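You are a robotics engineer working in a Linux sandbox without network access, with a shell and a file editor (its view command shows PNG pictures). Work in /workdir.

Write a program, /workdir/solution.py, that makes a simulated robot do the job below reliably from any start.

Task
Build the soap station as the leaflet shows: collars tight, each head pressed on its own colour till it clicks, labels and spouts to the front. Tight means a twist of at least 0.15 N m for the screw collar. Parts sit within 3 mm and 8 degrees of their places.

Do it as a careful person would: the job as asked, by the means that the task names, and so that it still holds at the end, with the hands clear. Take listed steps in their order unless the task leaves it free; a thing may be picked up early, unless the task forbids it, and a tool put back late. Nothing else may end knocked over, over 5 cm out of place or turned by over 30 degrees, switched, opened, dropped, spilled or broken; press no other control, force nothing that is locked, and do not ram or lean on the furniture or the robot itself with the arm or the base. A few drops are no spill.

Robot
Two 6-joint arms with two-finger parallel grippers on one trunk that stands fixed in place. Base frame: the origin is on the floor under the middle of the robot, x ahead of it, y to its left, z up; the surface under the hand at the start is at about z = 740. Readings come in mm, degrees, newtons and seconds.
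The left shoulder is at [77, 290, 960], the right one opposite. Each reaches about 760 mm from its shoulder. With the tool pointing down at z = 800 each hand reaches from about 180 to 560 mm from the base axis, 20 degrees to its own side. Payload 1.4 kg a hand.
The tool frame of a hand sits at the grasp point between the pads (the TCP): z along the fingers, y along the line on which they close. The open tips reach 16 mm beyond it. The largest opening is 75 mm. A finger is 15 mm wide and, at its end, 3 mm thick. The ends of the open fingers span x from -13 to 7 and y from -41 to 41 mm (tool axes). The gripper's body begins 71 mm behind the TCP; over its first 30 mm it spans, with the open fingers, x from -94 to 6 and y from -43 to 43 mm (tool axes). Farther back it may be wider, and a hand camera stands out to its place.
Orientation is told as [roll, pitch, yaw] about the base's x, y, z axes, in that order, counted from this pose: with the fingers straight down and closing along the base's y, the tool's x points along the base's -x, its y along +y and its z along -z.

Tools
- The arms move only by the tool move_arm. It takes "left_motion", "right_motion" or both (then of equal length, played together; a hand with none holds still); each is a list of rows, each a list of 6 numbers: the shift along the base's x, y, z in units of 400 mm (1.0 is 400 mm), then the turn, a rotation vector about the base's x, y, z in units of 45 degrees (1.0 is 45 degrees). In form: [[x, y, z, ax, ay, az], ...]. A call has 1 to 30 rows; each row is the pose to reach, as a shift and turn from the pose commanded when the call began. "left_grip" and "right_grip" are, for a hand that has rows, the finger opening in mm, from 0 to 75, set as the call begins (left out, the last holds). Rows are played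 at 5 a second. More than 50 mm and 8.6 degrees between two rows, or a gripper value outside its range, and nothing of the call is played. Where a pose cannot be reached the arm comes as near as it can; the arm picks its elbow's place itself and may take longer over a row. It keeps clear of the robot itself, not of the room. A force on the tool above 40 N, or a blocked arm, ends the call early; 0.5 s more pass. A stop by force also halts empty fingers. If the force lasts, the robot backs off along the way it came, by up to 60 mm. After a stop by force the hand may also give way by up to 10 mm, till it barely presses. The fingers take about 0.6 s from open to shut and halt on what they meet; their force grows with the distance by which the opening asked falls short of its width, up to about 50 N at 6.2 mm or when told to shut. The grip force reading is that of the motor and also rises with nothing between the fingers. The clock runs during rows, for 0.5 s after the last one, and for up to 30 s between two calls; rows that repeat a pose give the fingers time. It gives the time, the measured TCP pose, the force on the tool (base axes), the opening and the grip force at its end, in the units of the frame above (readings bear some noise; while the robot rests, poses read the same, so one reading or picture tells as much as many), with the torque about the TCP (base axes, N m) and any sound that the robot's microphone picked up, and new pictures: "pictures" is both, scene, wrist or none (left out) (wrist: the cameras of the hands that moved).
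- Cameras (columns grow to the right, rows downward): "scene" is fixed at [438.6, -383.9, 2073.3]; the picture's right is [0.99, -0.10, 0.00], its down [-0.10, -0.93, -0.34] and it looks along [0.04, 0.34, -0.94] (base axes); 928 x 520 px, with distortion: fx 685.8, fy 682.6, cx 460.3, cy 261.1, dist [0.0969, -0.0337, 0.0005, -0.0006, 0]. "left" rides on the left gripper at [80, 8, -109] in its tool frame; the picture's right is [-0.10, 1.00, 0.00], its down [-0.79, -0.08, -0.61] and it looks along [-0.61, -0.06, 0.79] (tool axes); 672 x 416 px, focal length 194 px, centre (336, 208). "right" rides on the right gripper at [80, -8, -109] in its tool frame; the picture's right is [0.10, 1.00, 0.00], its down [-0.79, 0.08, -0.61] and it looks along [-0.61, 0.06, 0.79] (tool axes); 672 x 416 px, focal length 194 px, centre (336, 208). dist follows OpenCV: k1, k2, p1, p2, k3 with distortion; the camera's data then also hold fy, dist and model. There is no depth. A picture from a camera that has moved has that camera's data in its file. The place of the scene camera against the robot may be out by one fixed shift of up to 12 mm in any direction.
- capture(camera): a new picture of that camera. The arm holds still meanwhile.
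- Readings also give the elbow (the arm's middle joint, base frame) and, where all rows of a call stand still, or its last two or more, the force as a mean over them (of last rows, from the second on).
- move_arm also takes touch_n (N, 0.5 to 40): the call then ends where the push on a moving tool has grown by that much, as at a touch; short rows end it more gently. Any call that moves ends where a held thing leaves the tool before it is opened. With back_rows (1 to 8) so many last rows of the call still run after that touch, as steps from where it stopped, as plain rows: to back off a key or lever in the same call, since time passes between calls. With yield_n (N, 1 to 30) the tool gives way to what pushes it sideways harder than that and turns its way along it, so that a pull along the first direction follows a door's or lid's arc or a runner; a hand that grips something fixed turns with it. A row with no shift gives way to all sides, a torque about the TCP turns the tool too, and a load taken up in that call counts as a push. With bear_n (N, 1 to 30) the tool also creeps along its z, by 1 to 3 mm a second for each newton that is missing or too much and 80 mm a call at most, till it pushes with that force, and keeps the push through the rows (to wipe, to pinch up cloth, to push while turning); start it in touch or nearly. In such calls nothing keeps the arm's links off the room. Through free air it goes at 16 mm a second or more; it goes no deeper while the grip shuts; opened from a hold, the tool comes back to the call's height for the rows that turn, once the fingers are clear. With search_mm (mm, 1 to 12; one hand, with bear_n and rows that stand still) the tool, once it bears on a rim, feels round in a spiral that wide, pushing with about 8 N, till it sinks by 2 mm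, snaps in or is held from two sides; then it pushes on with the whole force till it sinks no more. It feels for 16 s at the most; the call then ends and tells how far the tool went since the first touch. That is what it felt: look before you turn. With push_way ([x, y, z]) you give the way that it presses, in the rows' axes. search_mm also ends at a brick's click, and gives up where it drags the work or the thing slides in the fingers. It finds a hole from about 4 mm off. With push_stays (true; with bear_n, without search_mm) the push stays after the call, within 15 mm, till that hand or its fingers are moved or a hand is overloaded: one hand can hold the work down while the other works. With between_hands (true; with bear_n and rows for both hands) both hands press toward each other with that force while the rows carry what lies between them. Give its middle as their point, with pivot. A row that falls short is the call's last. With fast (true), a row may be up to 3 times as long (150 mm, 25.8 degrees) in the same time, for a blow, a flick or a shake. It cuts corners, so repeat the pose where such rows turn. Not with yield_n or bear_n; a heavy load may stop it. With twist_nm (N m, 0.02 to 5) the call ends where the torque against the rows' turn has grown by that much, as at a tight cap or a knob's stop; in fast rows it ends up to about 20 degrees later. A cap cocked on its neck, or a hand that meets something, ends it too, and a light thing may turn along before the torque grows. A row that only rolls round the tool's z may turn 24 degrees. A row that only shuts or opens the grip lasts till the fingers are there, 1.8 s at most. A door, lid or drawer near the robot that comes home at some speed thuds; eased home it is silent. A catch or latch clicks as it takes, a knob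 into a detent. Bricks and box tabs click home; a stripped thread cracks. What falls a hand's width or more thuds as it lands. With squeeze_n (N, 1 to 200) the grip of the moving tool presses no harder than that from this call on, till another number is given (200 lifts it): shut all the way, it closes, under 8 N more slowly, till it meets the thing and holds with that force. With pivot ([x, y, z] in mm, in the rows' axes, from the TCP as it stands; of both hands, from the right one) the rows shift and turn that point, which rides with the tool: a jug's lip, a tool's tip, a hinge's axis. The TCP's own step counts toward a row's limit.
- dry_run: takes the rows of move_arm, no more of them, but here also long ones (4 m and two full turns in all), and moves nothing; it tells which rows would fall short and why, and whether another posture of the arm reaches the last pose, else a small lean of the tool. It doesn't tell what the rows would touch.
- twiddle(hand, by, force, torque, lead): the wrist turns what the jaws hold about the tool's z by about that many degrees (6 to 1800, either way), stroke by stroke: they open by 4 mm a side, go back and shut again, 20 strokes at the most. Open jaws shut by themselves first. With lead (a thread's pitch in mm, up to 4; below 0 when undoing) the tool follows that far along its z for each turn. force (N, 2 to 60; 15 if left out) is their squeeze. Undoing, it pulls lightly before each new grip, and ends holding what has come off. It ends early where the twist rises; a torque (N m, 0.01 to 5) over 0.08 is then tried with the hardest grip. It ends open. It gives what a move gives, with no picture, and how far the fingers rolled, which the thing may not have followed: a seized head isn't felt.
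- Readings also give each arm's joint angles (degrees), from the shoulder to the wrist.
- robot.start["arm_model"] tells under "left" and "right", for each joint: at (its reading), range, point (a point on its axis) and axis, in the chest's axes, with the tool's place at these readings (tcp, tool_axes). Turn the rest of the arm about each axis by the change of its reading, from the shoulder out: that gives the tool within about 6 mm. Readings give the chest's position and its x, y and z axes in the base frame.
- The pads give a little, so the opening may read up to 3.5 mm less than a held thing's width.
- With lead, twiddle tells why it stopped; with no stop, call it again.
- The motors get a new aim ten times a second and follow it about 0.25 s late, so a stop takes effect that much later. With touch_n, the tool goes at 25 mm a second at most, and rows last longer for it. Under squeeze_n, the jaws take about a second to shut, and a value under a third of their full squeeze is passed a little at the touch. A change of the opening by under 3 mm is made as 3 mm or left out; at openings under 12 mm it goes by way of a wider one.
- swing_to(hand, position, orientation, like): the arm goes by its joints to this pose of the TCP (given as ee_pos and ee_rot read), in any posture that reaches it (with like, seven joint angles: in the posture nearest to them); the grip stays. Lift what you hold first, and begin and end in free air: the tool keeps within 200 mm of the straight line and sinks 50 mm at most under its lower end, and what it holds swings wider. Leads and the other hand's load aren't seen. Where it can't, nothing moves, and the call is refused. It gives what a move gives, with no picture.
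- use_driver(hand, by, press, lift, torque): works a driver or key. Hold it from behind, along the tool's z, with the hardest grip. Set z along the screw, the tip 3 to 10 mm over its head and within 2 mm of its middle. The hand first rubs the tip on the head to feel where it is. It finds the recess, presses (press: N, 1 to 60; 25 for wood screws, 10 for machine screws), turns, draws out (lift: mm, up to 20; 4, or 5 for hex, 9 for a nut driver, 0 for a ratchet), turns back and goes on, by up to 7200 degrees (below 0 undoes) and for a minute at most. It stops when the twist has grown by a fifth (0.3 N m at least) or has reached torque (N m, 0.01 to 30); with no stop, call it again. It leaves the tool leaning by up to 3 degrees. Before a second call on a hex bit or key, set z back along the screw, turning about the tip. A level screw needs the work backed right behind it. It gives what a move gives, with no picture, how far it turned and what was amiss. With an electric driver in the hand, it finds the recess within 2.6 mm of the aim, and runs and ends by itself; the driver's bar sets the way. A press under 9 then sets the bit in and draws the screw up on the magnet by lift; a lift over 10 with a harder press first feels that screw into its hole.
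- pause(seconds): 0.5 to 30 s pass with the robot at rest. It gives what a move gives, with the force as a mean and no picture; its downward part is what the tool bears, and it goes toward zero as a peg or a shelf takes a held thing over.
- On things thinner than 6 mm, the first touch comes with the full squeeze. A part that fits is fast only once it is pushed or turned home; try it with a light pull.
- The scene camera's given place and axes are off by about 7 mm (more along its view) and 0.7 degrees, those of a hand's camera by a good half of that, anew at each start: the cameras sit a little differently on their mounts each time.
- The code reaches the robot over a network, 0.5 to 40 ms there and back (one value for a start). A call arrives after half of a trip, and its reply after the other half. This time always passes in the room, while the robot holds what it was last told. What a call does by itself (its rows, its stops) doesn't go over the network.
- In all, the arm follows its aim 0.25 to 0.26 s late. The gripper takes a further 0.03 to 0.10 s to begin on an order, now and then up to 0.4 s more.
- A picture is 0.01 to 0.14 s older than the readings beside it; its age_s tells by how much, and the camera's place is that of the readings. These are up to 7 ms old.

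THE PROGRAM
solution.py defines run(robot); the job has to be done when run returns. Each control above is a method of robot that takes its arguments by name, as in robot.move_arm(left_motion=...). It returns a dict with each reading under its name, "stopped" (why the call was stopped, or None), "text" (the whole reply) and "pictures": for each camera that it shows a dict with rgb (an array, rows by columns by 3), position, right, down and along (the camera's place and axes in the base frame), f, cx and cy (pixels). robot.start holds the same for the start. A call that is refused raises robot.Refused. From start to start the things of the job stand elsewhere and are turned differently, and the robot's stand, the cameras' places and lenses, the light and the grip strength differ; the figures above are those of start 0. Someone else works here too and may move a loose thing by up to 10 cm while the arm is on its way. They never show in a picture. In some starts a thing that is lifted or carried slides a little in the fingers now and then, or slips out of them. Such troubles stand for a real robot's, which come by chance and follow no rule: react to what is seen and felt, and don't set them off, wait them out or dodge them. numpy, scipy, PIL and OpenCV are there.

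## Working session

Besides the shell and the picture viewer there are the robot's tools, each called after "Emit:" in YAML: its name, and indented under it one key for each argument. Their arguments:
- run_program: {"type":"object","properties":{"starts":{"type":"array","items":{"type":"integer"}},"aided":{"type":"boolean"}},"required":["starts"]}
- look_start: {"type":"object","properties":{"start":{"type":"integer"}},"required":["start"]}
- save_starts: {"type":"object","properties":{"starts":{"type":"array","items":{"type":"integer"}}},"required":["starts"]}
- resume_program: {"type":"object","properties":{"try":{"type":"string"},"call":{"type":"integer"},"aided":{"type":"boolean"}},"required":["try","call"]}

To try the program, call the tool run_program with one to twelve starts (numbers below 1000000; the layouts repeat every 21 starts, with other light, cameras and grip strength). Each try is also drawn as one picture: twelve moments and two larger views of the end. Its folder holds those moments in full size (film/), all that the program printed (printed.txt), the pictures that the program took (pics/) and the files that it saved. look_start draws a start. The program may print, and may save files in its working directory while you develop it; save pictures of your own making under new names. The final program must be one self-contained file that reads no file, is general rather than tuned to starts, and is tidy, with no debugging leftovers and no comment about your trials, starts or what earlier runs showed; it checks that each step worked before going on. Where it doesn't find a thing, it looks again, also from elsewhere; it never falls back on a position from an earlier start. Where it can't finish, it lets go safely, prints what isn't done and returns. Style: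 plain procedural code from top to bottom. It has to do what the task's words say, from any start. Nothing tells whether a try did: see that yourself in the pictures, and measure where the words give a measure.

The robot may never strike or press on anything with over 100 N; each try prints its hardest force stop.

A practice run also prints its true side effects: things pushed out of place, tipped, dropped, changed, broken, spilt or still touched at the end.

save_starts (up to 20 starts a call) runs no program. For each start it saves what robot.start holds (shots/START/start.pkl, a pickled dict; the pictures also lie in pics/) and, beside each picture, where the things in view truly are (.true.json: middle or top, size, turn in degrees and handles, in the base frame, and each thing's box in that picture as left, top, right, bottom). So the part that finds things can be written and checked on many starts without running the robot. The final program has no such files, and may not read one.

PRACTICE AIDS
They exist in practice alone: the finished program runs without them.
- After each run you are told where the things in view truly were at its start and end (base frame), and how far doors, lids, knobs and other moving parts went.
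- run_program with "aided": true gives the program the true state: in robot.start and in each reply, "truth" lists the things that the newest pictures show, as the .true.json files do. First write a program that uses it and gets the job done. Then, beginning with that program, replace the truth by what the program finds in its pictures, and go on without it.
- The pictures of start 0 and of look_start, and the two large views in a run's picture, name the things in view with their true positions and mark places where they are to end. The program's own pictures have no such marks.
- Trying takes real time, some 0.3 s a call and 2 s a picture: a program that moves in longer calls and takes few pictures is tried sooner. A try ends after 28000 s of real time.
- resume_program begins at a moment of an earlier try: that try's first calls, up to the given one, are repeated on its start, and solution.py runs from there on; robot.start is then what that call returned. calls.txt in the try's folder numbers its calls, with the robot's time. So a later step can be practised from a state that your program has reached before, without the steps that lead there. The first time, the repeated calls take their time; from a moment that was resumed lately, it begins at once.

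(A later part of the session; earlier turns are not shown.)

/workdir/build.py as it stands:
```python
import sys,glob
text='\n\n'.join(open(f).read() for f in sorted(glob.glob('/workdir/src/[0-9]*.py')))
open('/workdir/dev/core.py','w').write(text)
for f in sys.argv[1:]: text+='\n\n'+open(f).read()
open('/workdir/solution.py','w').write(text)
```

Emit:
run_program:
  starts: [257,263,264,265,266,267]

```text
start 257: the program ran to its end; ended at 1740 s after 1181 calls; force stops 0; side effects: none; picture: runs/064_start257/film.png
truly, at the start (base frame, mm): soap station holder middle [499.0, 78.0, 799.0], turned -80.0 degrees; locking bar middle [627.0, 79.0, 757.0], turned -90.0 degrees; soap bottle middle [672.0, 453.0, 799.0], turned -29.0 degrees; pump insert middle [578.0, -143.0, 808.0], turned -64.0 degrees; lotion bottle middle [283.0, 185.0, 799.0], turned 85.0 degrees; pump insert middle [604.0, -197.0, 808.0], turned -64.0 degrees; gel bottle middle [700.0, 293.0, 799.0], turned 2.0 degrees; pump insert middle [631.0, -251.0, 808.0], turned -64.0 degrees; screw collar middle [385.0, -80.0, 749.0], turned 86.0 degrees; pump head middle [561.0, 286.0, 749.0], turned 103.0 degrees; screw collar middle [482.0, -148.0, 749.0], turned -112.0 degrees; pump head middle [496.0, 341.0, 749.0], turned -97.0 degrees; screw collar middle [385.0, -211.0, 749.0], turned -98.0 degrees; pump head middle [522.0, 414.0, 749.0], turned -8.0 degrees
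truly, at the end (base frame, mm): soap station holder middle [499.0, 78.0, 799.0], turned -80.0 degrees; locking bar middle [499.0, 77.0, 848.0], turned -80.0 degrees; soap bottle middle [486.0, 152.0, 811.0], turned -80.0 degrees; pump insert middle [499.0, 78.0, 838.0], turned -59.0 degrees; lotion bottle middle [499.0, 78.0, 811.0], turned -80.0 degrees; pump insert middle [512.0, 3.0, 838.0], turned -56.0 degrees; gel bottle middle [511.0, 3.0, 811.0], turned -80.0 degrees; pump insert middle [487.0, 151.0, 838.0], turned -59.0 degrees; screw collar middle [486.0, 152.0, 867.0], turned 69.0 degrees; pump head middle [473.0, 149.0, 901.0], turned -80.0 degrees; screw collar middle [511.0, 3.0, 867.0], turned -131.0 degrees; pump head middle [486.0, 76.0, 901.0], turned -81.0 degrees; screw collar middle [499.0, 78.0, 867.0], turned -121.0 degrees; pump head middle [498.0, 1.0, 901.0], turned -81.0 degrees; pump holder middle [604.0, -197.0, 790.0], turned -64.0 degrees

start 263: the program ran to its end; ended at 1398 s after 879 calls; force stops 0; side effects: none; picture: runs/064_start263/film.png
truly, at the start (base frame, mm): soap station holder middle [440.0, 32.0, 799.0], turned -99.0 degrees; locking bar middle [558.0, 52.0, 757.0], turned -94.0 degrees; soap bottle middle [558.0, 251.0, 799.0], turned 138.0 degrees; pump insert middle [536.0, -216.0, 808.0], turned -94.0 degrees; lotion bottle middle [565.0, 346.0, 799.0], turned -158.0 degrees; pump insert middle [531.0, -275.0, 808.0], turned -94.0 degrees; gel bottle middle [551.0, 425.0, 799.0], turned -66.0 degrees; pump insert middle [526.0, -335.0, 808.0], turned -94.0 degrees; screw collar middle [350.0, -155.0, 749.0], turned -101.0 degrees; pump head middle [435.0, 255.0, 749.0],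 turned 131.0 degrees; screw collar middle [537.0, -147.0, 749.0], turned 10.0 degrees; pump head middle [414.0, 355.0, 749.0], turned -63.0 degrees; screw collar middle [434.0, -212.0, 749.0], turned -94.0 degrees; pump head middle [439.0, 474.0, 749.0], turned 12.0 degrees; pump holder middle [531.0, -275.0, 790.0], turned -94.0 degrees; bar rest middle [558.0, 52.0, 746.0], turned -94.0 degrees
truly, at the end (base frame, mm): soap station holder middle [440.0, 32.0, 799.0], turned -99.0 degrees; locking bar middle [441.0, 31.0, 848.0], turned -99.0 degrees; soap bottle middle [451.0, 105.0, 811.0], turned -99.0 degrees; pump insert middle [439.0, 32.0, 838.0], turned -95.0 degrees; lotion bottle middle [439.0, 32.0, 811.0], turned -99.0 degrees; pump insert middle [429.0, -42.0, 838.0], turned -78.0 degrees; gel bottle middle [429.0, -42.0, 811.0], turned -99.0 degrees; pump insert middle [451.0, 106.0, 838.0], turned -99.0 degrees; screw collar middle [451.0, 105.0, 867.0], turned -108.0 degrees; pump head middle [438.0, 108.0, 901.0], turned -99.0 degrees; screw collar middle [429.0, -42.0, 867.0], turned 39.0 degrees; pump head middle [426.0, 34.0, 901.0], turned -99.0 degrees; screw collar middle [439.0, 32.0, 867.0], turned -126.0 degrees; pump head middle [416.0, -40.0, 901.0], turned -99.0 degrees; pump holder middle [531.0, -275.0, 790.0], turned -94.0 degrees

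start 264: the program ran to its end; ended at 1414 s after 892 calls; force stops 0; side effects: none; picture: runs/064_start264/film.png
truly, at the start (base frame, mm): soap station holder middle [477.0, 30.0, 799.0], turned -89.0 degrees; locking bar middle [591.0, 6.0, 757.0], turned -93.0 degrees; soap bottle middle [593.0, 285.0, 799.0], turned 119.0 degrees; pump insert middle [577.0, -246.0, 808.0], turned -93.0 degrees; lotion bottle middle [313.0, 333.0, 799.0], turned 118.0 degrees; pump insert middle [574.0, -306.0, 808.0], turned -93.0 degrees; gel bottle middle [333.0, -56.0, 799.0], turned 80.0 degrees; pump insert middle [572.0, -366.0, 808.0], turned -93.0 degrees; screw collar middle [453.0, -151.0, 749.0], turned 38.0 degrees; pump head middle [350.0, 194.0, 749.0], turned -107.0 degrees; screw collar middle [318.0, -297.0, 749.0], turned -85.0 degrees; pump head middle [499.0, 210.0, 749.0], turned -111.0 degrees; screw collar middle [369.0, -359.0, 749.0], turned -88.0 degrees; pump head middle [533.0, 370.0, 749.0], turned 138.0 degrees; pump holder middle [574.0, -306.0, 790.0], turned -93.0 degrees; bar rest middle [591.0, 6.0, 746.0], turned -93.0 degrees
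truly, at the end (base frame, mm): soap station holder middle [477.0, 30.0, 799.0], turned -89.0 degrees; locking bar middle [477.0, 29.0, 848.0], turned -89.0 degrees; soap bottle middle [477.0, 104.0, 811.0], turned -89.0 degrees; pump insert middle [477.0, 29.0, 838.0], turned -86.0 degrees; lotion bottle middle [477.0, 29.0, 811.0], turned -89.0 degrees; pump insert middle [479.0, -46.0, 838.0], turned -98.0 degrees; gel bottle middle [478.0, -46.0, 811.0], turned -89.0 degrees; pump insert middle [477.0, 104.0, 838.0], turned -88.0 degrees; screw collar middle [477.0, 104.0, 867.0], turned 28.0 degrees; pump head middle [464.0, 104.0, 901.0], turned -89.0 degrees; screw collar middle [478.0, -46.0, 867.0], turned -94.0 degrees; pump head middle [464.0, 29.0, 901.0], turned -89.0 degrees; screw collar middle [477.0, 29.0, 867.0], turned -97.0 degrees; pump head middle [465.0, -46.0, 901.0], turned -89.0 degrees; pump holder middle [574.0, -306.0, 790.0], turned -93.0 degrees

start 265: the program ran to its end; ended at 1559 s after 1005 calls; force stops 0; side effects: none; picture: runs/064_start265/film.png
truly, at the start (base frame, mm): soap station holder middle [443.0, 66.0, 799.0], turned -102.0 degrees; locking bar middle [582.0, 73.0, 757.0], turned -78.0 degrees; soap bottle middle [736.0, 235.0, 799.0], turned 166.0 degrees; pump insert middle [654.0, -164.0, 808.0], turned -67.0 degrees; lotion bottle middle [628.0, 347.0, 799.0], turned -23.0 degrees; pump insert middle [678.0, -219.0, 808.0], turned -67.0 degrees; gel bottle middle [463.0, 284.0, 799.0], turned 162.0 degrees; pump insert middle [701.0, -274.0, 808.0], turned -67.0 degrees; screw collar middle [470.0, -163.0, 749.0], turned -139.0 degrees; pump head middle [578.0, 270.0, 749.0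], turned -97.0 degrees; screw collar middle [460.0, -265.0, 749.0], turned -95.0 degrees; pump head middle [528.0, 357.0, 749.0], turned -86.0 degrees; screw collar middle [567.0, -341.0, 749.0], turned 144.0 degrees; pump head middle [440.0, 442.0, 749.0], turned 34.0 degrees
truly, at the end (base frame, mm): soap station holder middle [443.0, 66.0, 799.0], turned -102.0 degrees; locking bar middle [443.0, 65.0, 848.0], turned -102.0 degrees; soap bottle middle [460.0, 138.0, 811.0], turned -103.0 degrees; pump insert middle [443.0, 66.0, 838.0], turned -63.0 degrees; lotion bottle middle [443.0, 66.0, 811.0], turned -102.0 degrees; pump insert middle [459.0, 138.0, 838.0], turned -62.0 degrees; gel bottle middle [426.0, -8.0, 811.0], turned -102.0 degrees; pump insert middle [426.0, -8.0, 838.0], turned -59.0 degrees; screw collar middle [426.0, -8.0, 867.0], turned -133.0 degrees; pump head middle [447.0, 141.0, 901.0], turned -102.0 degrees; screw collar middle [460.0, 138.0, 867.0], turned -105.0 degrees; pump head middle [430.0, 69.0, 901.0], turned -102.0 degrees; screw collar middle [443.0, 66.0, 867.0], turned 127.0 degrees; pump head middle [413.0, -5.0, 901.0], turned -102.0 degrees
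Trouble: the orange bottle slipped out of the fingers

start 266: the program ran to its end; ended at 1436 s after 903 calls; force stops 0; side effects: none; picture: runs/064_start266/film.png
truly, at the start (base frame, mm): soap station holder middle [434.0, 115.0, 799.0], turned 90.0 degrees; locking bar middle [627.0, 158.0, 757.0], turned -100.0 degrees; soap bottle middle [365.0, 313.0, 799.0], turned 132.0 degrees; pump insert middle [682.0, -120.0, 808.0], turned -114.0 degrees; lotion bottle middle [621.0, 523.0, 799.0], turned 134.0 degrees; pump insert middle [657.0, -175.0, 808.0], turned -114.0 degrees; gel bottle middle [566.0, 374.0, 799.0], turned 99.0 degrees; pump insert middle [633.0, -230.0, 808.0], turned -114.0 degrees; screw collar middle [462.0, -72.0, 749.0], turned -125.0 degrees; pump head middle [451.0, 310.0, 749.0], turned -106.0 degrees; screw collar middle [359.0, -60.0, 749.0], turned -88.0 degrees; pump head middle [479.0, 390.0, 749.0], turned -84.0 degrees; screw collar middle [345.0, -148.0, 749.0], turned -73.0 degrees; pump head middle [447.0, 497.0, 749.0], turned -26.0 degrees; bar rest middle [627.0, 158.0, 746.0], turned -100.0 degrees; pump holder middle [657.0, -175.0, 790.0], turned -114.0 degrees
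truly, at the end (base frame, mm): soap station holder middle [434.0, 115.0, 799.0], turned 90.0 degrees; locking bar middle [434.0, 114.0, 848.0], turned -90.0 degrees; soap bottle middle [434.0, 39.0, 811.0], turned 90.0 degrees; pump insert middle [434.0, 189.0, 838.0], turned -108.0 degrees; lotion bottle middle [435.0, 115.0, 811.0], turned 91.0 degrees; pump insert middle [435.0, 114.0, 838.0], turned -110.0 degrees; gel bottle middle [434.0, 189.0, 811.0], turned 90.0 degrees; pump insert middle [435.0, 39.0, 838.0], turned 116.0 degrees; screw collar middle [434.0, 39.0, 867.0], turned 17.0 degrees; pump head middle [447.0, 39.0, 901.0], turned 90.0 degrees; screw collar middle [434.0, 189.0, 867.0], turned -115.0 degrees; pump head middle [448.0, 115.0, 901.0], turned 90.0 degrees; screw collar middle [435.0, 115.0, 867.0], turned -52.0 degrees; pump head middle [447.0, 189.0, 901.0], turned 90.0 degrees

start 267: the program ran to its end; ended at 1406 s after 910 calls; force stops 0; side effects: none; picture: runs/064_start267/film.png
truly, at the start (base frame, mm): soap station holder middle [474.0, -24.0, 799.0], turned -91.0 degrees; locking bar middle [592.0, -41.0, 757.0], turned -89.0 degrees; soap bottle middle [650.0, 172.0, 799.0], turned 89.0 degrees; pump insert middle [535.0, -242.0, 808.0], turned -64.0 degrees; lotion bottle middle [633.0, 324.0, 799.0], turned -83.0 degrees; pump insert middle [561.0, -296.0, 808.0], turned -64.0 degrees; gel bottle middle [371.0, -36.0, 799.0], turned -145.0 degrees; pump insert middle [587.0, -350.0, 808.0], turned -64.0 degrees; screw collar middle [304.0, -246.0, 749.0], turned -124.0 degrees; pump head middle [484.0, 163.0, 749.0], turned -62.0 degrees; screw collar middle [424.0, -213.0, 749.0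], turned -55.0 degrees; pump head middle [312.0, 125.0, 749.0], turned -59.0 degrees; screw collar middle [435.0, -285.0, 749.0], turned -107.0 degrees; pump head middle [302.0, 216.0, 749.0], turned -67.0 degrees; pump holder middle [561.0, -296.0, 790.0], turned -64.0 degrees; bar rest middle [592.0, -41.0, 746.0], turned -89.0 degrees
truly, at the end (base frame, mm): soap station holder middle [474.0, -24.0, 799.0], turned -91.0 degrees; locking bar middle [475.0, -25.0, 848.0], turned -91.0 degrees; soap bottle middle [475.0, 51.0, 811.0], turned -91.0 degrees; pump insert middle [473.0, -99.0, 838.0], turned -53.0 degrees; lotion bottle middle [474.0, -25.0, 811.0], turned -91.0 degrees; pump insert middle [474.0, -25.0, 838.0], turned -58.0 degrees; gel bottle middle [473.0, -100.0, 811.0], turned -92.0 degrees; pump insert middle [476.0, 51.0, 838.0], turned -62.0 degrees; screw collar middle [474.0, -25.0, 867.0], turned -135.0 degrees; pump head middle [462.0, 51.0, 901.0], turned -91.0 degrees; screw collar middle [475.0, 51.0, 867.0], turned -71.0 degrees; pump head middle [460.0, -24.0, 901.0], turned -91.0 degrees; screw collar middle [473.0, -100.0, 867.0], turned -122.0 degrees; pump head middle [460.0, -99.0, 901.0], turned -91.0 degrees; pump holder middle [561.0, -296.0, 790.0], turned -64.0 degrees
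```

```bash
cd /workdir; for s in 257 263 264 265 266 267; do echo "== $s"; cat runs/064_start$s/printed.txt | tail -5; done; ls runs/064_start265 runs/064_start265/film; python build.py; diff -r src tmp/src_v11 && echo same
```

```text
== 257
== 263
== 264
== 265
Trouble: the orange bottle slipped out of the fingers
== 266
== 267
runs/064_start265:
calls.txt
film
film.png
pics
printed.txt
solution.py

runs/064_start265/film:
00_0s.png
01_38s.png
02_117s.png
03_172s.png
04_242s.png
05_339s.png
06_517s.png
07_759s.png
08_934s.png
09_1092s.png
10_1344s.png
11_1559s.png
same
```

View /workdir/runs/064_start265/film.png

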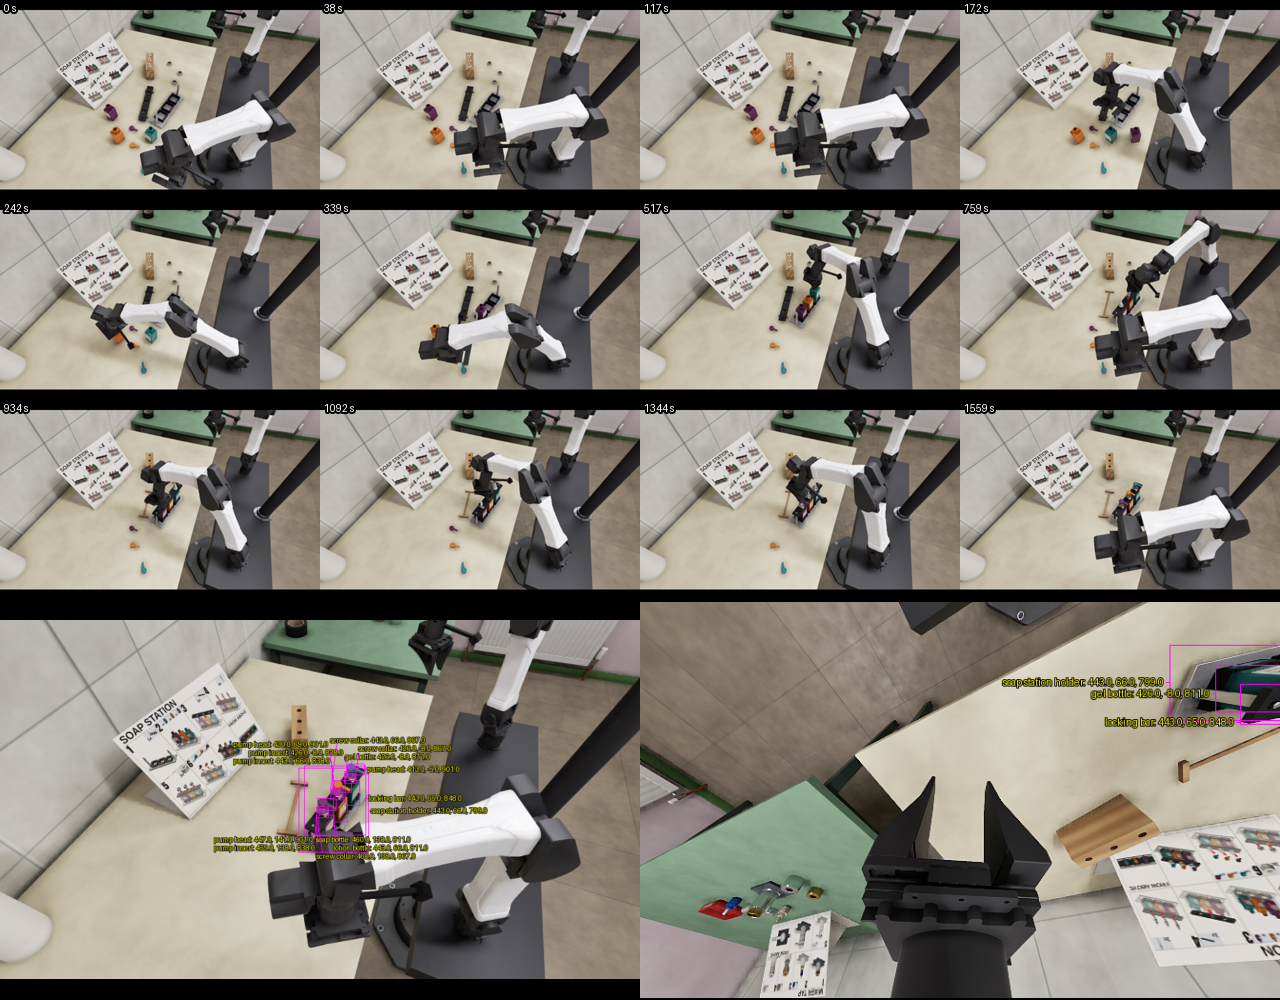

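Emit:
run_program:
  starts: [268,269,270,271,272,273]

```text
start 268: the program ran to its end; ended at 1554 s after 985 calls; force stops 0; side effects: none; picture: runs/065_start268/film.png
truly, at the start (base frame, mm): soap station holder middle [418.0, -198.0, 799.0], turned -86.0 degrees; locking bar middle [543.0, -184.0, 757.0], turned -77.0 degrees; soap bottle middle [671.0, 87.0, 799.0], turned -94.0 degrees; pump insert middle [581.0, -403.0, 808.0], turned -87.0 degrees; lotion bottle middle [253.0, -160.0, 799.0], turned -116.0 degrees; pump insert middle [584.0, -463.0, 808.0], turned -87.0 degrees; gel bottle middle [542.0, 98.0, 799.0], turned 19.0 degrees; pump insert middle [587.0, -523.0, 808.0], turned -87.0 degrees; screw collar middle [455.0, -415.0, 749.0], turned -109.0 degrees; pump head middle [314.0, -35.0, 749.0], turned 58.0 degrees; screw collar middle [359.0, -388.0, 749.0], turned -140.0 degrees; pump head middle [464.0, 22.0, 749.0], turned -115.0 degrees; screw collar middle [272.0, -547.0, 749.0], turned 133.0 degrees; pump head middle [307.0, 196.0, 749.0], turned -33.0 degrees; pump holder middle [584.0, -463.0, 790.0], turned -87.0 degrees; bar rest middle [543.0, -184.0, 746.0], turned -77.0 degrees
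truly, at the end (base frame, mm): soap station holder middle [418.0, -198.0, 799.0], turned -86.0 degrees; locking bar middle [419.0, -198.0, 848.0], turned -86.0 degrees; soap bottle middle [413.0, -123.0, 811.0], turned -87.0 degrees; pump insert middle [424.0, -273.0, 838.0], turned -85.0 degrees; lotion bottle middle [419.0, -197.0, 811.0], turned -87.0 degrees; pump insert middle [413.0, -122.0, 838.0], turned -85.0 degrees; gel bottle middle [424.0, -273.0, 811.0], turned -86.0 degrees; pump insert middle [419.0, -197.0, 838.0], turned -80.0 degrees; screw collar middle [413.0, -123.0, 867.0], turned -114.0 degrees; pump head middle [400.0, -124.0, 901.0], turned -86.0 degrees; screw collar middle [419.0, -197.0, 867.0], turned -153.0 degrees; pump head middle [406.0, -198.0, 901.0], turned -86.0 degrees; screw collar middle [424.0, -273.0, 867.0], turned -174.0 degrees; pump head middle [410.0, -274.0, 901.0], turned -86.0 degrees; pump holder middle [584.0, -463.0, 790.0], turned -87.0 degrees; bar rest middle [543.0, -184.0, 746.0], turned -77.0 degrees
Trouble: the purple head is no longer where it was

start 269: the program ran to its end; ended at 1400 s after 889 calls; force stops 0; side effects: none; picture: runs/065_start269/film.png
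truly, at the start (base frame, mm): soap station holder middle [470.0, 94.0, 799.0], turned -90.0 degrees; locking bar middle [598.0, 43.0, 757.0], turned -88.0 degrees; soap bottle middle [344.0, 322.0, 799.0], turned -101.0 degrees; pump insert middle [623.0, -150.0, 808.0], turned -100.0 degrees; lotion bottle middle [651.0, 533.0, 799.0], turned 87.0 degrees; pump insert middle [613.0, -209.0, 808.0], turned -100.0 degrees; gel bottle middle [607.0, 286.0, 799.0], turned 11.0 degrees; pump insert middle [602.0, -268.0, 808.0], turned -100.0 degrees; screw collar middle [376.0, 2.0, 749.0], turned -140.0 degrees; pump head middle [460.0, 305.0, 749.0], turned 69.0 degrees; screw collar middle [441.0, -160.0, 749.0], turned -125.0 degrees; pump head middle [497.0, 403.0, 749.0], turned -118.0 degrees; screw collar middle [483.0, -263.0, 749.0], turned -128.0 degrees; pump head middle [449.0, 514.0, 749.0], turned -17.0 degrees; bar rest middle [598.0, 43.0, 746.0], turned -88.0 degrees
truly, at the end (base frame, mm): soap station holder middle [470.0, 94.0, 799.0], turned -90.0 degrees; locking bar middle [471.0, 93.0, 848.0], turned -90.0 degrees; soap bottle middle [471.0, 168.0, 811.0], turned -90.0 degrees; pump insert middle [472.0, 168.0, 838.0], turned -94.0 degrees; lotion bottle middle [471.0, 93.0, 811.0], turned -90.0 degrees; pump insert middle [469.0, 18.0, 838.0], turned -93.0 degrees; gel bottle middle [469.0, 18.0, 811.0], turned -90.0 degrees; pump insert middle [471.0, 93.0, 838.0], turned -100.0 degrees; screw collar middle [471.0, 168.0, 867.0], turned -94.0 degrees; pump head middle [458.0, 168.0, 901.0], turned -90.0 degrees; screw collar middle [471.0, 93.0, 867.0], turned -138.0 degrees; pump head middle [458.0, 93.0, 901.0], turned -90.0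 degrees; screw collar middle [469.0, 18.0, 867.0], turned -144.0 degrees; pump head middle [456.0, 18.0, 901.0], turned -90.0 degrees; pump holder middle [612.0, -209.0, 790.0], turned -100.0 degrees

start 270: the program ran to its end; ended at 1453 s after 927 calls; force stops 0; side effects: none; picture: runs/065_start270/film.png
truly, at the start (base frame, mm): soap station holder middle [490.0, 103.0, 799.0], turned -45.0 degrees; locking bar middle [609.0, 154.0, 757.0], turned -47.0 degrees; soap bottle middle [273.0, 101.0, 799.0], turned -49.0 degrees; pump insert middle [727.0, -2.0, 808.0], turned -71.0 degrees; lotion bottle middle [469.0, 359.0, 799.0], turned -39.0 degrees; pump insert middle [746.0, -58.0, 808.0], turned -71.0 degrees; gel bottle middle [415.0, 17.0, 799.0], turned -24.0 degrees; pump insert middle [766.0, -115.0, 808.0], turned -71.0 degrees; screw collar middle [512.0, -136.0, 749.0], turned -30.0 degrees; pump head middle [354.0, 223.0, 749.0], turned -83.0 degrees; screw collar middle [571.0, -204.0, 749.0], turned -17.0 degrees; pump head middle [274.0, 239.0, 749.0], turned -75.0 degrees; screw collar middle [651.0, -229.0, 749.0], turned -27.0 degrees; pump head middle [225.0, 288.0, 749.0], turned 167.0 degrees; bar rest middle [609.0, 154.0, 746.0], turned -47.0 degrees
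truly, at the end (base frame, mm): soap station holder middle [491.0, 103.0, 799.0], turned -45.0 degrees; locking bar middle [490.0, 104.0, 848.0], turned -45.0 degrees; soap bottle middle [438.0, 156.0, 811.0], turned -44.0 degrees; pump insert middle [490.0, 104.0, 838.0], turned -75.0 degrees; lotion bottle middle [490.0, 104.0, 811.0], turned -45.0 degrees; pump insert middle [438.0, 156.0, 838.0], turned -80.0 degrees; gel bottle middle [543.0, 50.0, 811.0], turned -45.0 degrees; pump insert middle [543.0, 50.0, 838.0], turned -69.0 degrees; screw collar middle [543.0, 50.0, 867.0], turned -31.0 degrees; pump head middle [428.0, 147.0, 901.0], turned -45.0 degrees; screw collar middle [438.0, 156.0, 867.0], turned -23.0 degrees; pump head middle [481.0, 94.0, 901.0], turned -45.0 degrees; screw collar middle [490.0, 104.0, 867.0], turned -37.0 degrees; pump head middle [533.0, 41.0, 901.0], turned -45.0 degrees; kitchen roll middle [410.0, 834.0, 855.0], turned -45.0 degrees

start 271: the program ran to its end; ended at 1372 s after 858 calls; force stops 0; side effects: none; picture: runs/065_start271/film.png
truly, at the start (base frame, mm): soap station holder middle [351.0, 23.0, 799.0], turned -36.0 degrees; locking bar middle [575.0, 154.0, 757.0], turned -20.0 degrees; soap bottle middle [355.0, 371.0, 799.0], turned -50.0 degrees; pump insert middle [756.0, 52.0, 808.0], turned -78.0 degrees; lotion bottle middle [424.0, 310.0, 799.0], turned 72.0 degrees; pump insert middle [768.0, -7.0, 808.0], turned -78.0 degrees; gel bottle middle [448.0, 403.0, 799.0], turned 130.0 degrees; pump insert middle [781.0, -65.0, 808.0], turned -78.0 degrees; screw collar middle [587.0, -53.0, 749.0], turned 1.0 degrees; pump head middle [345.0, 196.0, 749.0], turned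 -63.0 degrees; screw collar middle [564.0, -167.0, 749.0], turned -51.0 degrees; pump head middle [311.0, 280.0, 749.0], turned 87.0 degrees; screw collar middle [609.0, -264.0, 749.0], turned 114.0 degrees; pump head middle [245.0, 445.0, 749.0], turned -30.0 degrees; bar rest middle [575.0, 154.0, 746.0], turned -20.0 degrees
truly, at the end (base frame, mm): soap station holder middle [351.0, 23.0, 799.0], turned -36.0 degrees; locking bar middle [351.0, 24.0, 848.0], turned -36.0 degrees; soap bottle middle [291.0, 66.0, 811.0], turned -36.0 degrees; pump insert middle [411.0, -22.0, 838.0], turned -65.0 degrees; lotion bottle middle [352.0, 24.0, 811.0], turned -36.0 degrees; gel bottle middle [412.0, -21.0, 811.0], turned -36.0 degrees; pump insert middle [352.0, 24.0, 838.0], turned -96.0 degrees; screw collar middle [352.0, 24.0, 867.0], turned -16.0 degrees; pump head middle [283.0, 55.0, 901.0], turned -36.0 degrees; screw collar middle [412.0, -21.0, 867.0], turned -66.0 degrees; pump head middle [344.0, 13.0, 901.0], turned -36.0 degrees; screw collar middle [291.0, 66.0, 867.0], turned 95.0 degrees; pump head middle [404.0, -32.0, 901.0], turned -36.0 degrees; kitchen roll middle [410.0, 834.0, 855.0], turned -45.0 degrees

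start 272: the program ran to its end; ended at 2142 s after 1347 calls; force stops 19, the hardest at 52 N; side effects: none; picture: runs/065_start272/film.png
truly, at the start (base frame, mm): soap station holder middle [459.0, -61.0, 799.0], turned -97.0 degrees; locking bar middle [612.0, -24.0, 757.0], turned -96.0 degrees; soap bottle middle [266.0, 251.0, 799.0], turned 117.0 degrees; pump insert middle [615.0, -288.0, 808.0], turned -97.0 degrees; lotion bottle middle [626.0, 182.0, 799.0], turned -8.0 degrees; pump insert middle [608.0, -347.0, 808.0], turned -97.0 degrees; gel bottle middle [383.0, 380.0, 799.0], turned 176.0 degrees; pump insert middle [601.0, -407.0, 808.0], turned -97.0 degrees; screw collar middle [334.0, -250.0, 749.0], turned 105.0 degrees; pump head middle [462.0, 148.0, 749.0], turned -175.0 degrees; screw collar middle [517.0, -280.0, 749.0], turned 142.0 degrees; pump head middle [382.0, 131.0, 749.0], turned -110.0 degrees; screw collar middle [297.0, -358.0, 749.0], turned 175.0 degrees; pump head middle [560.0, 321.0, 749.0], turned -17.0 degrees; bar rest middle [612.0, -24.0, 746.0], turned -96.0 degrees; pump holder middle [608.0, -347.0, 790.0], turned -97.0 degrees
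truly, at the end (base frame, mm): soap station holder middle [460.0, -58.0, 799.0], turned -96.0 degrees; locking bar middle [459.0, -57.0, 861.0], turned -96.0 degrees; soap bottle middle [468.0, 17.0, 814.0], turned -96.0 degrees; pump insert middle [460.0, -56.0, 849.0], turned -97.0 degrees; lotion bottle middle [460.0, -57.0, 821.0], turned -96.0 degrees; pump insert middle [468.0, 18.0, 841.0], turned -94.0 degrees; gel bottle middle [451.0, -135.0, 832.0], turned -95.0 degrees; pump insert middle [452.0, -131.0, 859.0], turned -96.0 degrees; screw collar middle [452.0, -127.0, 887.0], turned 98.0 degrees; pump head middle [488.0, 69.0, 863.0], turned 174.0 degrees; screw collar middle [469.0, 19.0, 869.0], turned 137.0 degrees; pump head middle [382.0, 131.0, 749.0], turned -110.0 degrees; screw collar middle [461.0, -55.0, 877.0], turned 168.0 degrees; pump head middle [566.0, 323.0, 749.0], turned -18.0 degrees; pump holder middle [608.0, -347.0, 790.0], turned -97.0 degrees
Trouble: the teal bottle slipped out of the fingers
Trouble: the purple bottle is no longer where it was
Trouble: the holder is no longer where it was
Trouble: the holder is no longer where it was
Trouble: no head for the teal pocket can be brought
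Trouble: no head for the teal pocket can be brought
Trouble: the purple head does not go in
Trouble: the holder is no longer where it was
Trouble: the left hand does not get to its place
Trouble: the left hand does not get to its place
Trouble: the left hand does not get to its place
Trouble: the left hand does not get to its place
Trouble: the left hand does not get to its place
Trouble: the left hand does not get to its place
Trouble: the left hand does not get to its place
Trouble: the left hand does not get to its place
Trouble: the left hand does not get to its place
Trouble: the left hand does not get to its place
Trouble: the left hand does not get to its place
Trouble: the left hand does not get to its place
Trouble: the left hand does not get to its place
Trouble: the left hand does not get to its place
Trouble: the left hand does not get to its place
Trouble: the left hand does not get to its place
Trouble: the left hand does not get to its place
Trouble: the left hand does not get to its place
Not done: the head for the teal pocket could not be fitted, and the steps after it are left
Not done: the left hand does not get to its place

start 273: the program ran to its end; ended at 1512 s after 974 calls; force stops 0; side effects: none; picture: runs/065_start273/film.png
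truly, at the start (base frame, mm): soap station holder middle [449.0, -71.0, 799.0], turned -24.0 degrees; locking bar middle [515.0, 106.0, 757.0], turned -63.0 degrees; soap bottle middle [257.0, 40.0, 799.0], turned 91.0 degrees; pump insert middle [710.0, 16.0, 808.0], turned -53.0 degrees; lotion bottle middle [513.0, 379.0, 799.0], turned 16.0 degrees; pump insert middle [746.0, -32.0, 808.0], turned -53.0 degrees; gel bottle middle [370.0, 293.0, 799.0], turned -35.0 degrees; pump insert middle [782.0, -80.0, 808.0], turned -53.0 degrees; screw collar middle [618.0, -55.0, 749.0], turned -68.0 degrees; pump head middle [327.0, 171.0, 749.0], turned -34.0 degrees; screw collar middle [588.0, -227.0, 749.0], turned -47.0 degrees; pump head middle [197.0, 196.0, 749.0], turned -69.0 degrees; screw collar middle [676.0, -220.0, 749.0], turned 29.0 degrees; pump head middle [181.0, 409.0, 749.0], turned 135.0 degrees; bar rest middle [515.0, 106.0, 746.0], turned -63.0 degrees
truly, at the end (base frame, mm): soap station holder middle [449.0, -71.0, 799.0], turned -24.0 degrees; locking bar middle [449.0, -71.0, 848.0], turned -24.0 degrees; soap bottle middle [380.0, -40.0, 811.0], turned -25.0 degrees; pump insert middle [380.0, -41.0, 838.0], turned -59.0 degrees; lotion bottle middle [449.0, -71.0, 811.0], turned -25.0 degrees; pump insert middle [449.0, -71.0, 838.0], turned -54.0 degrees; gel bottle middle [516.0, -102.0, 811.0], turned -24.0 degrees; pump insert middle [517.0, -101.0, 838.0], turned -5.0 degrees; screw collar middle [380.0, -40.0, 867.0], turned -76.0 degrees; pump head middle [375.0, -52.0, 901.0], turned -24.0 degrees; screw collar middle [516.0, -102.0, 867.0], turned -61.0 degrees; pump head middle [443.0, -83.0, 901.0], turned -25.0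 degrees; screw collar middle [449.0, -71.0, 867.0], turned 9.0 degrees; pump head middle [511.0, -114.0, 901.0], turned -24.0 degrees; kitchen roll middle [410.0, 834.0, 855.0], turned -45.0 degrees
```

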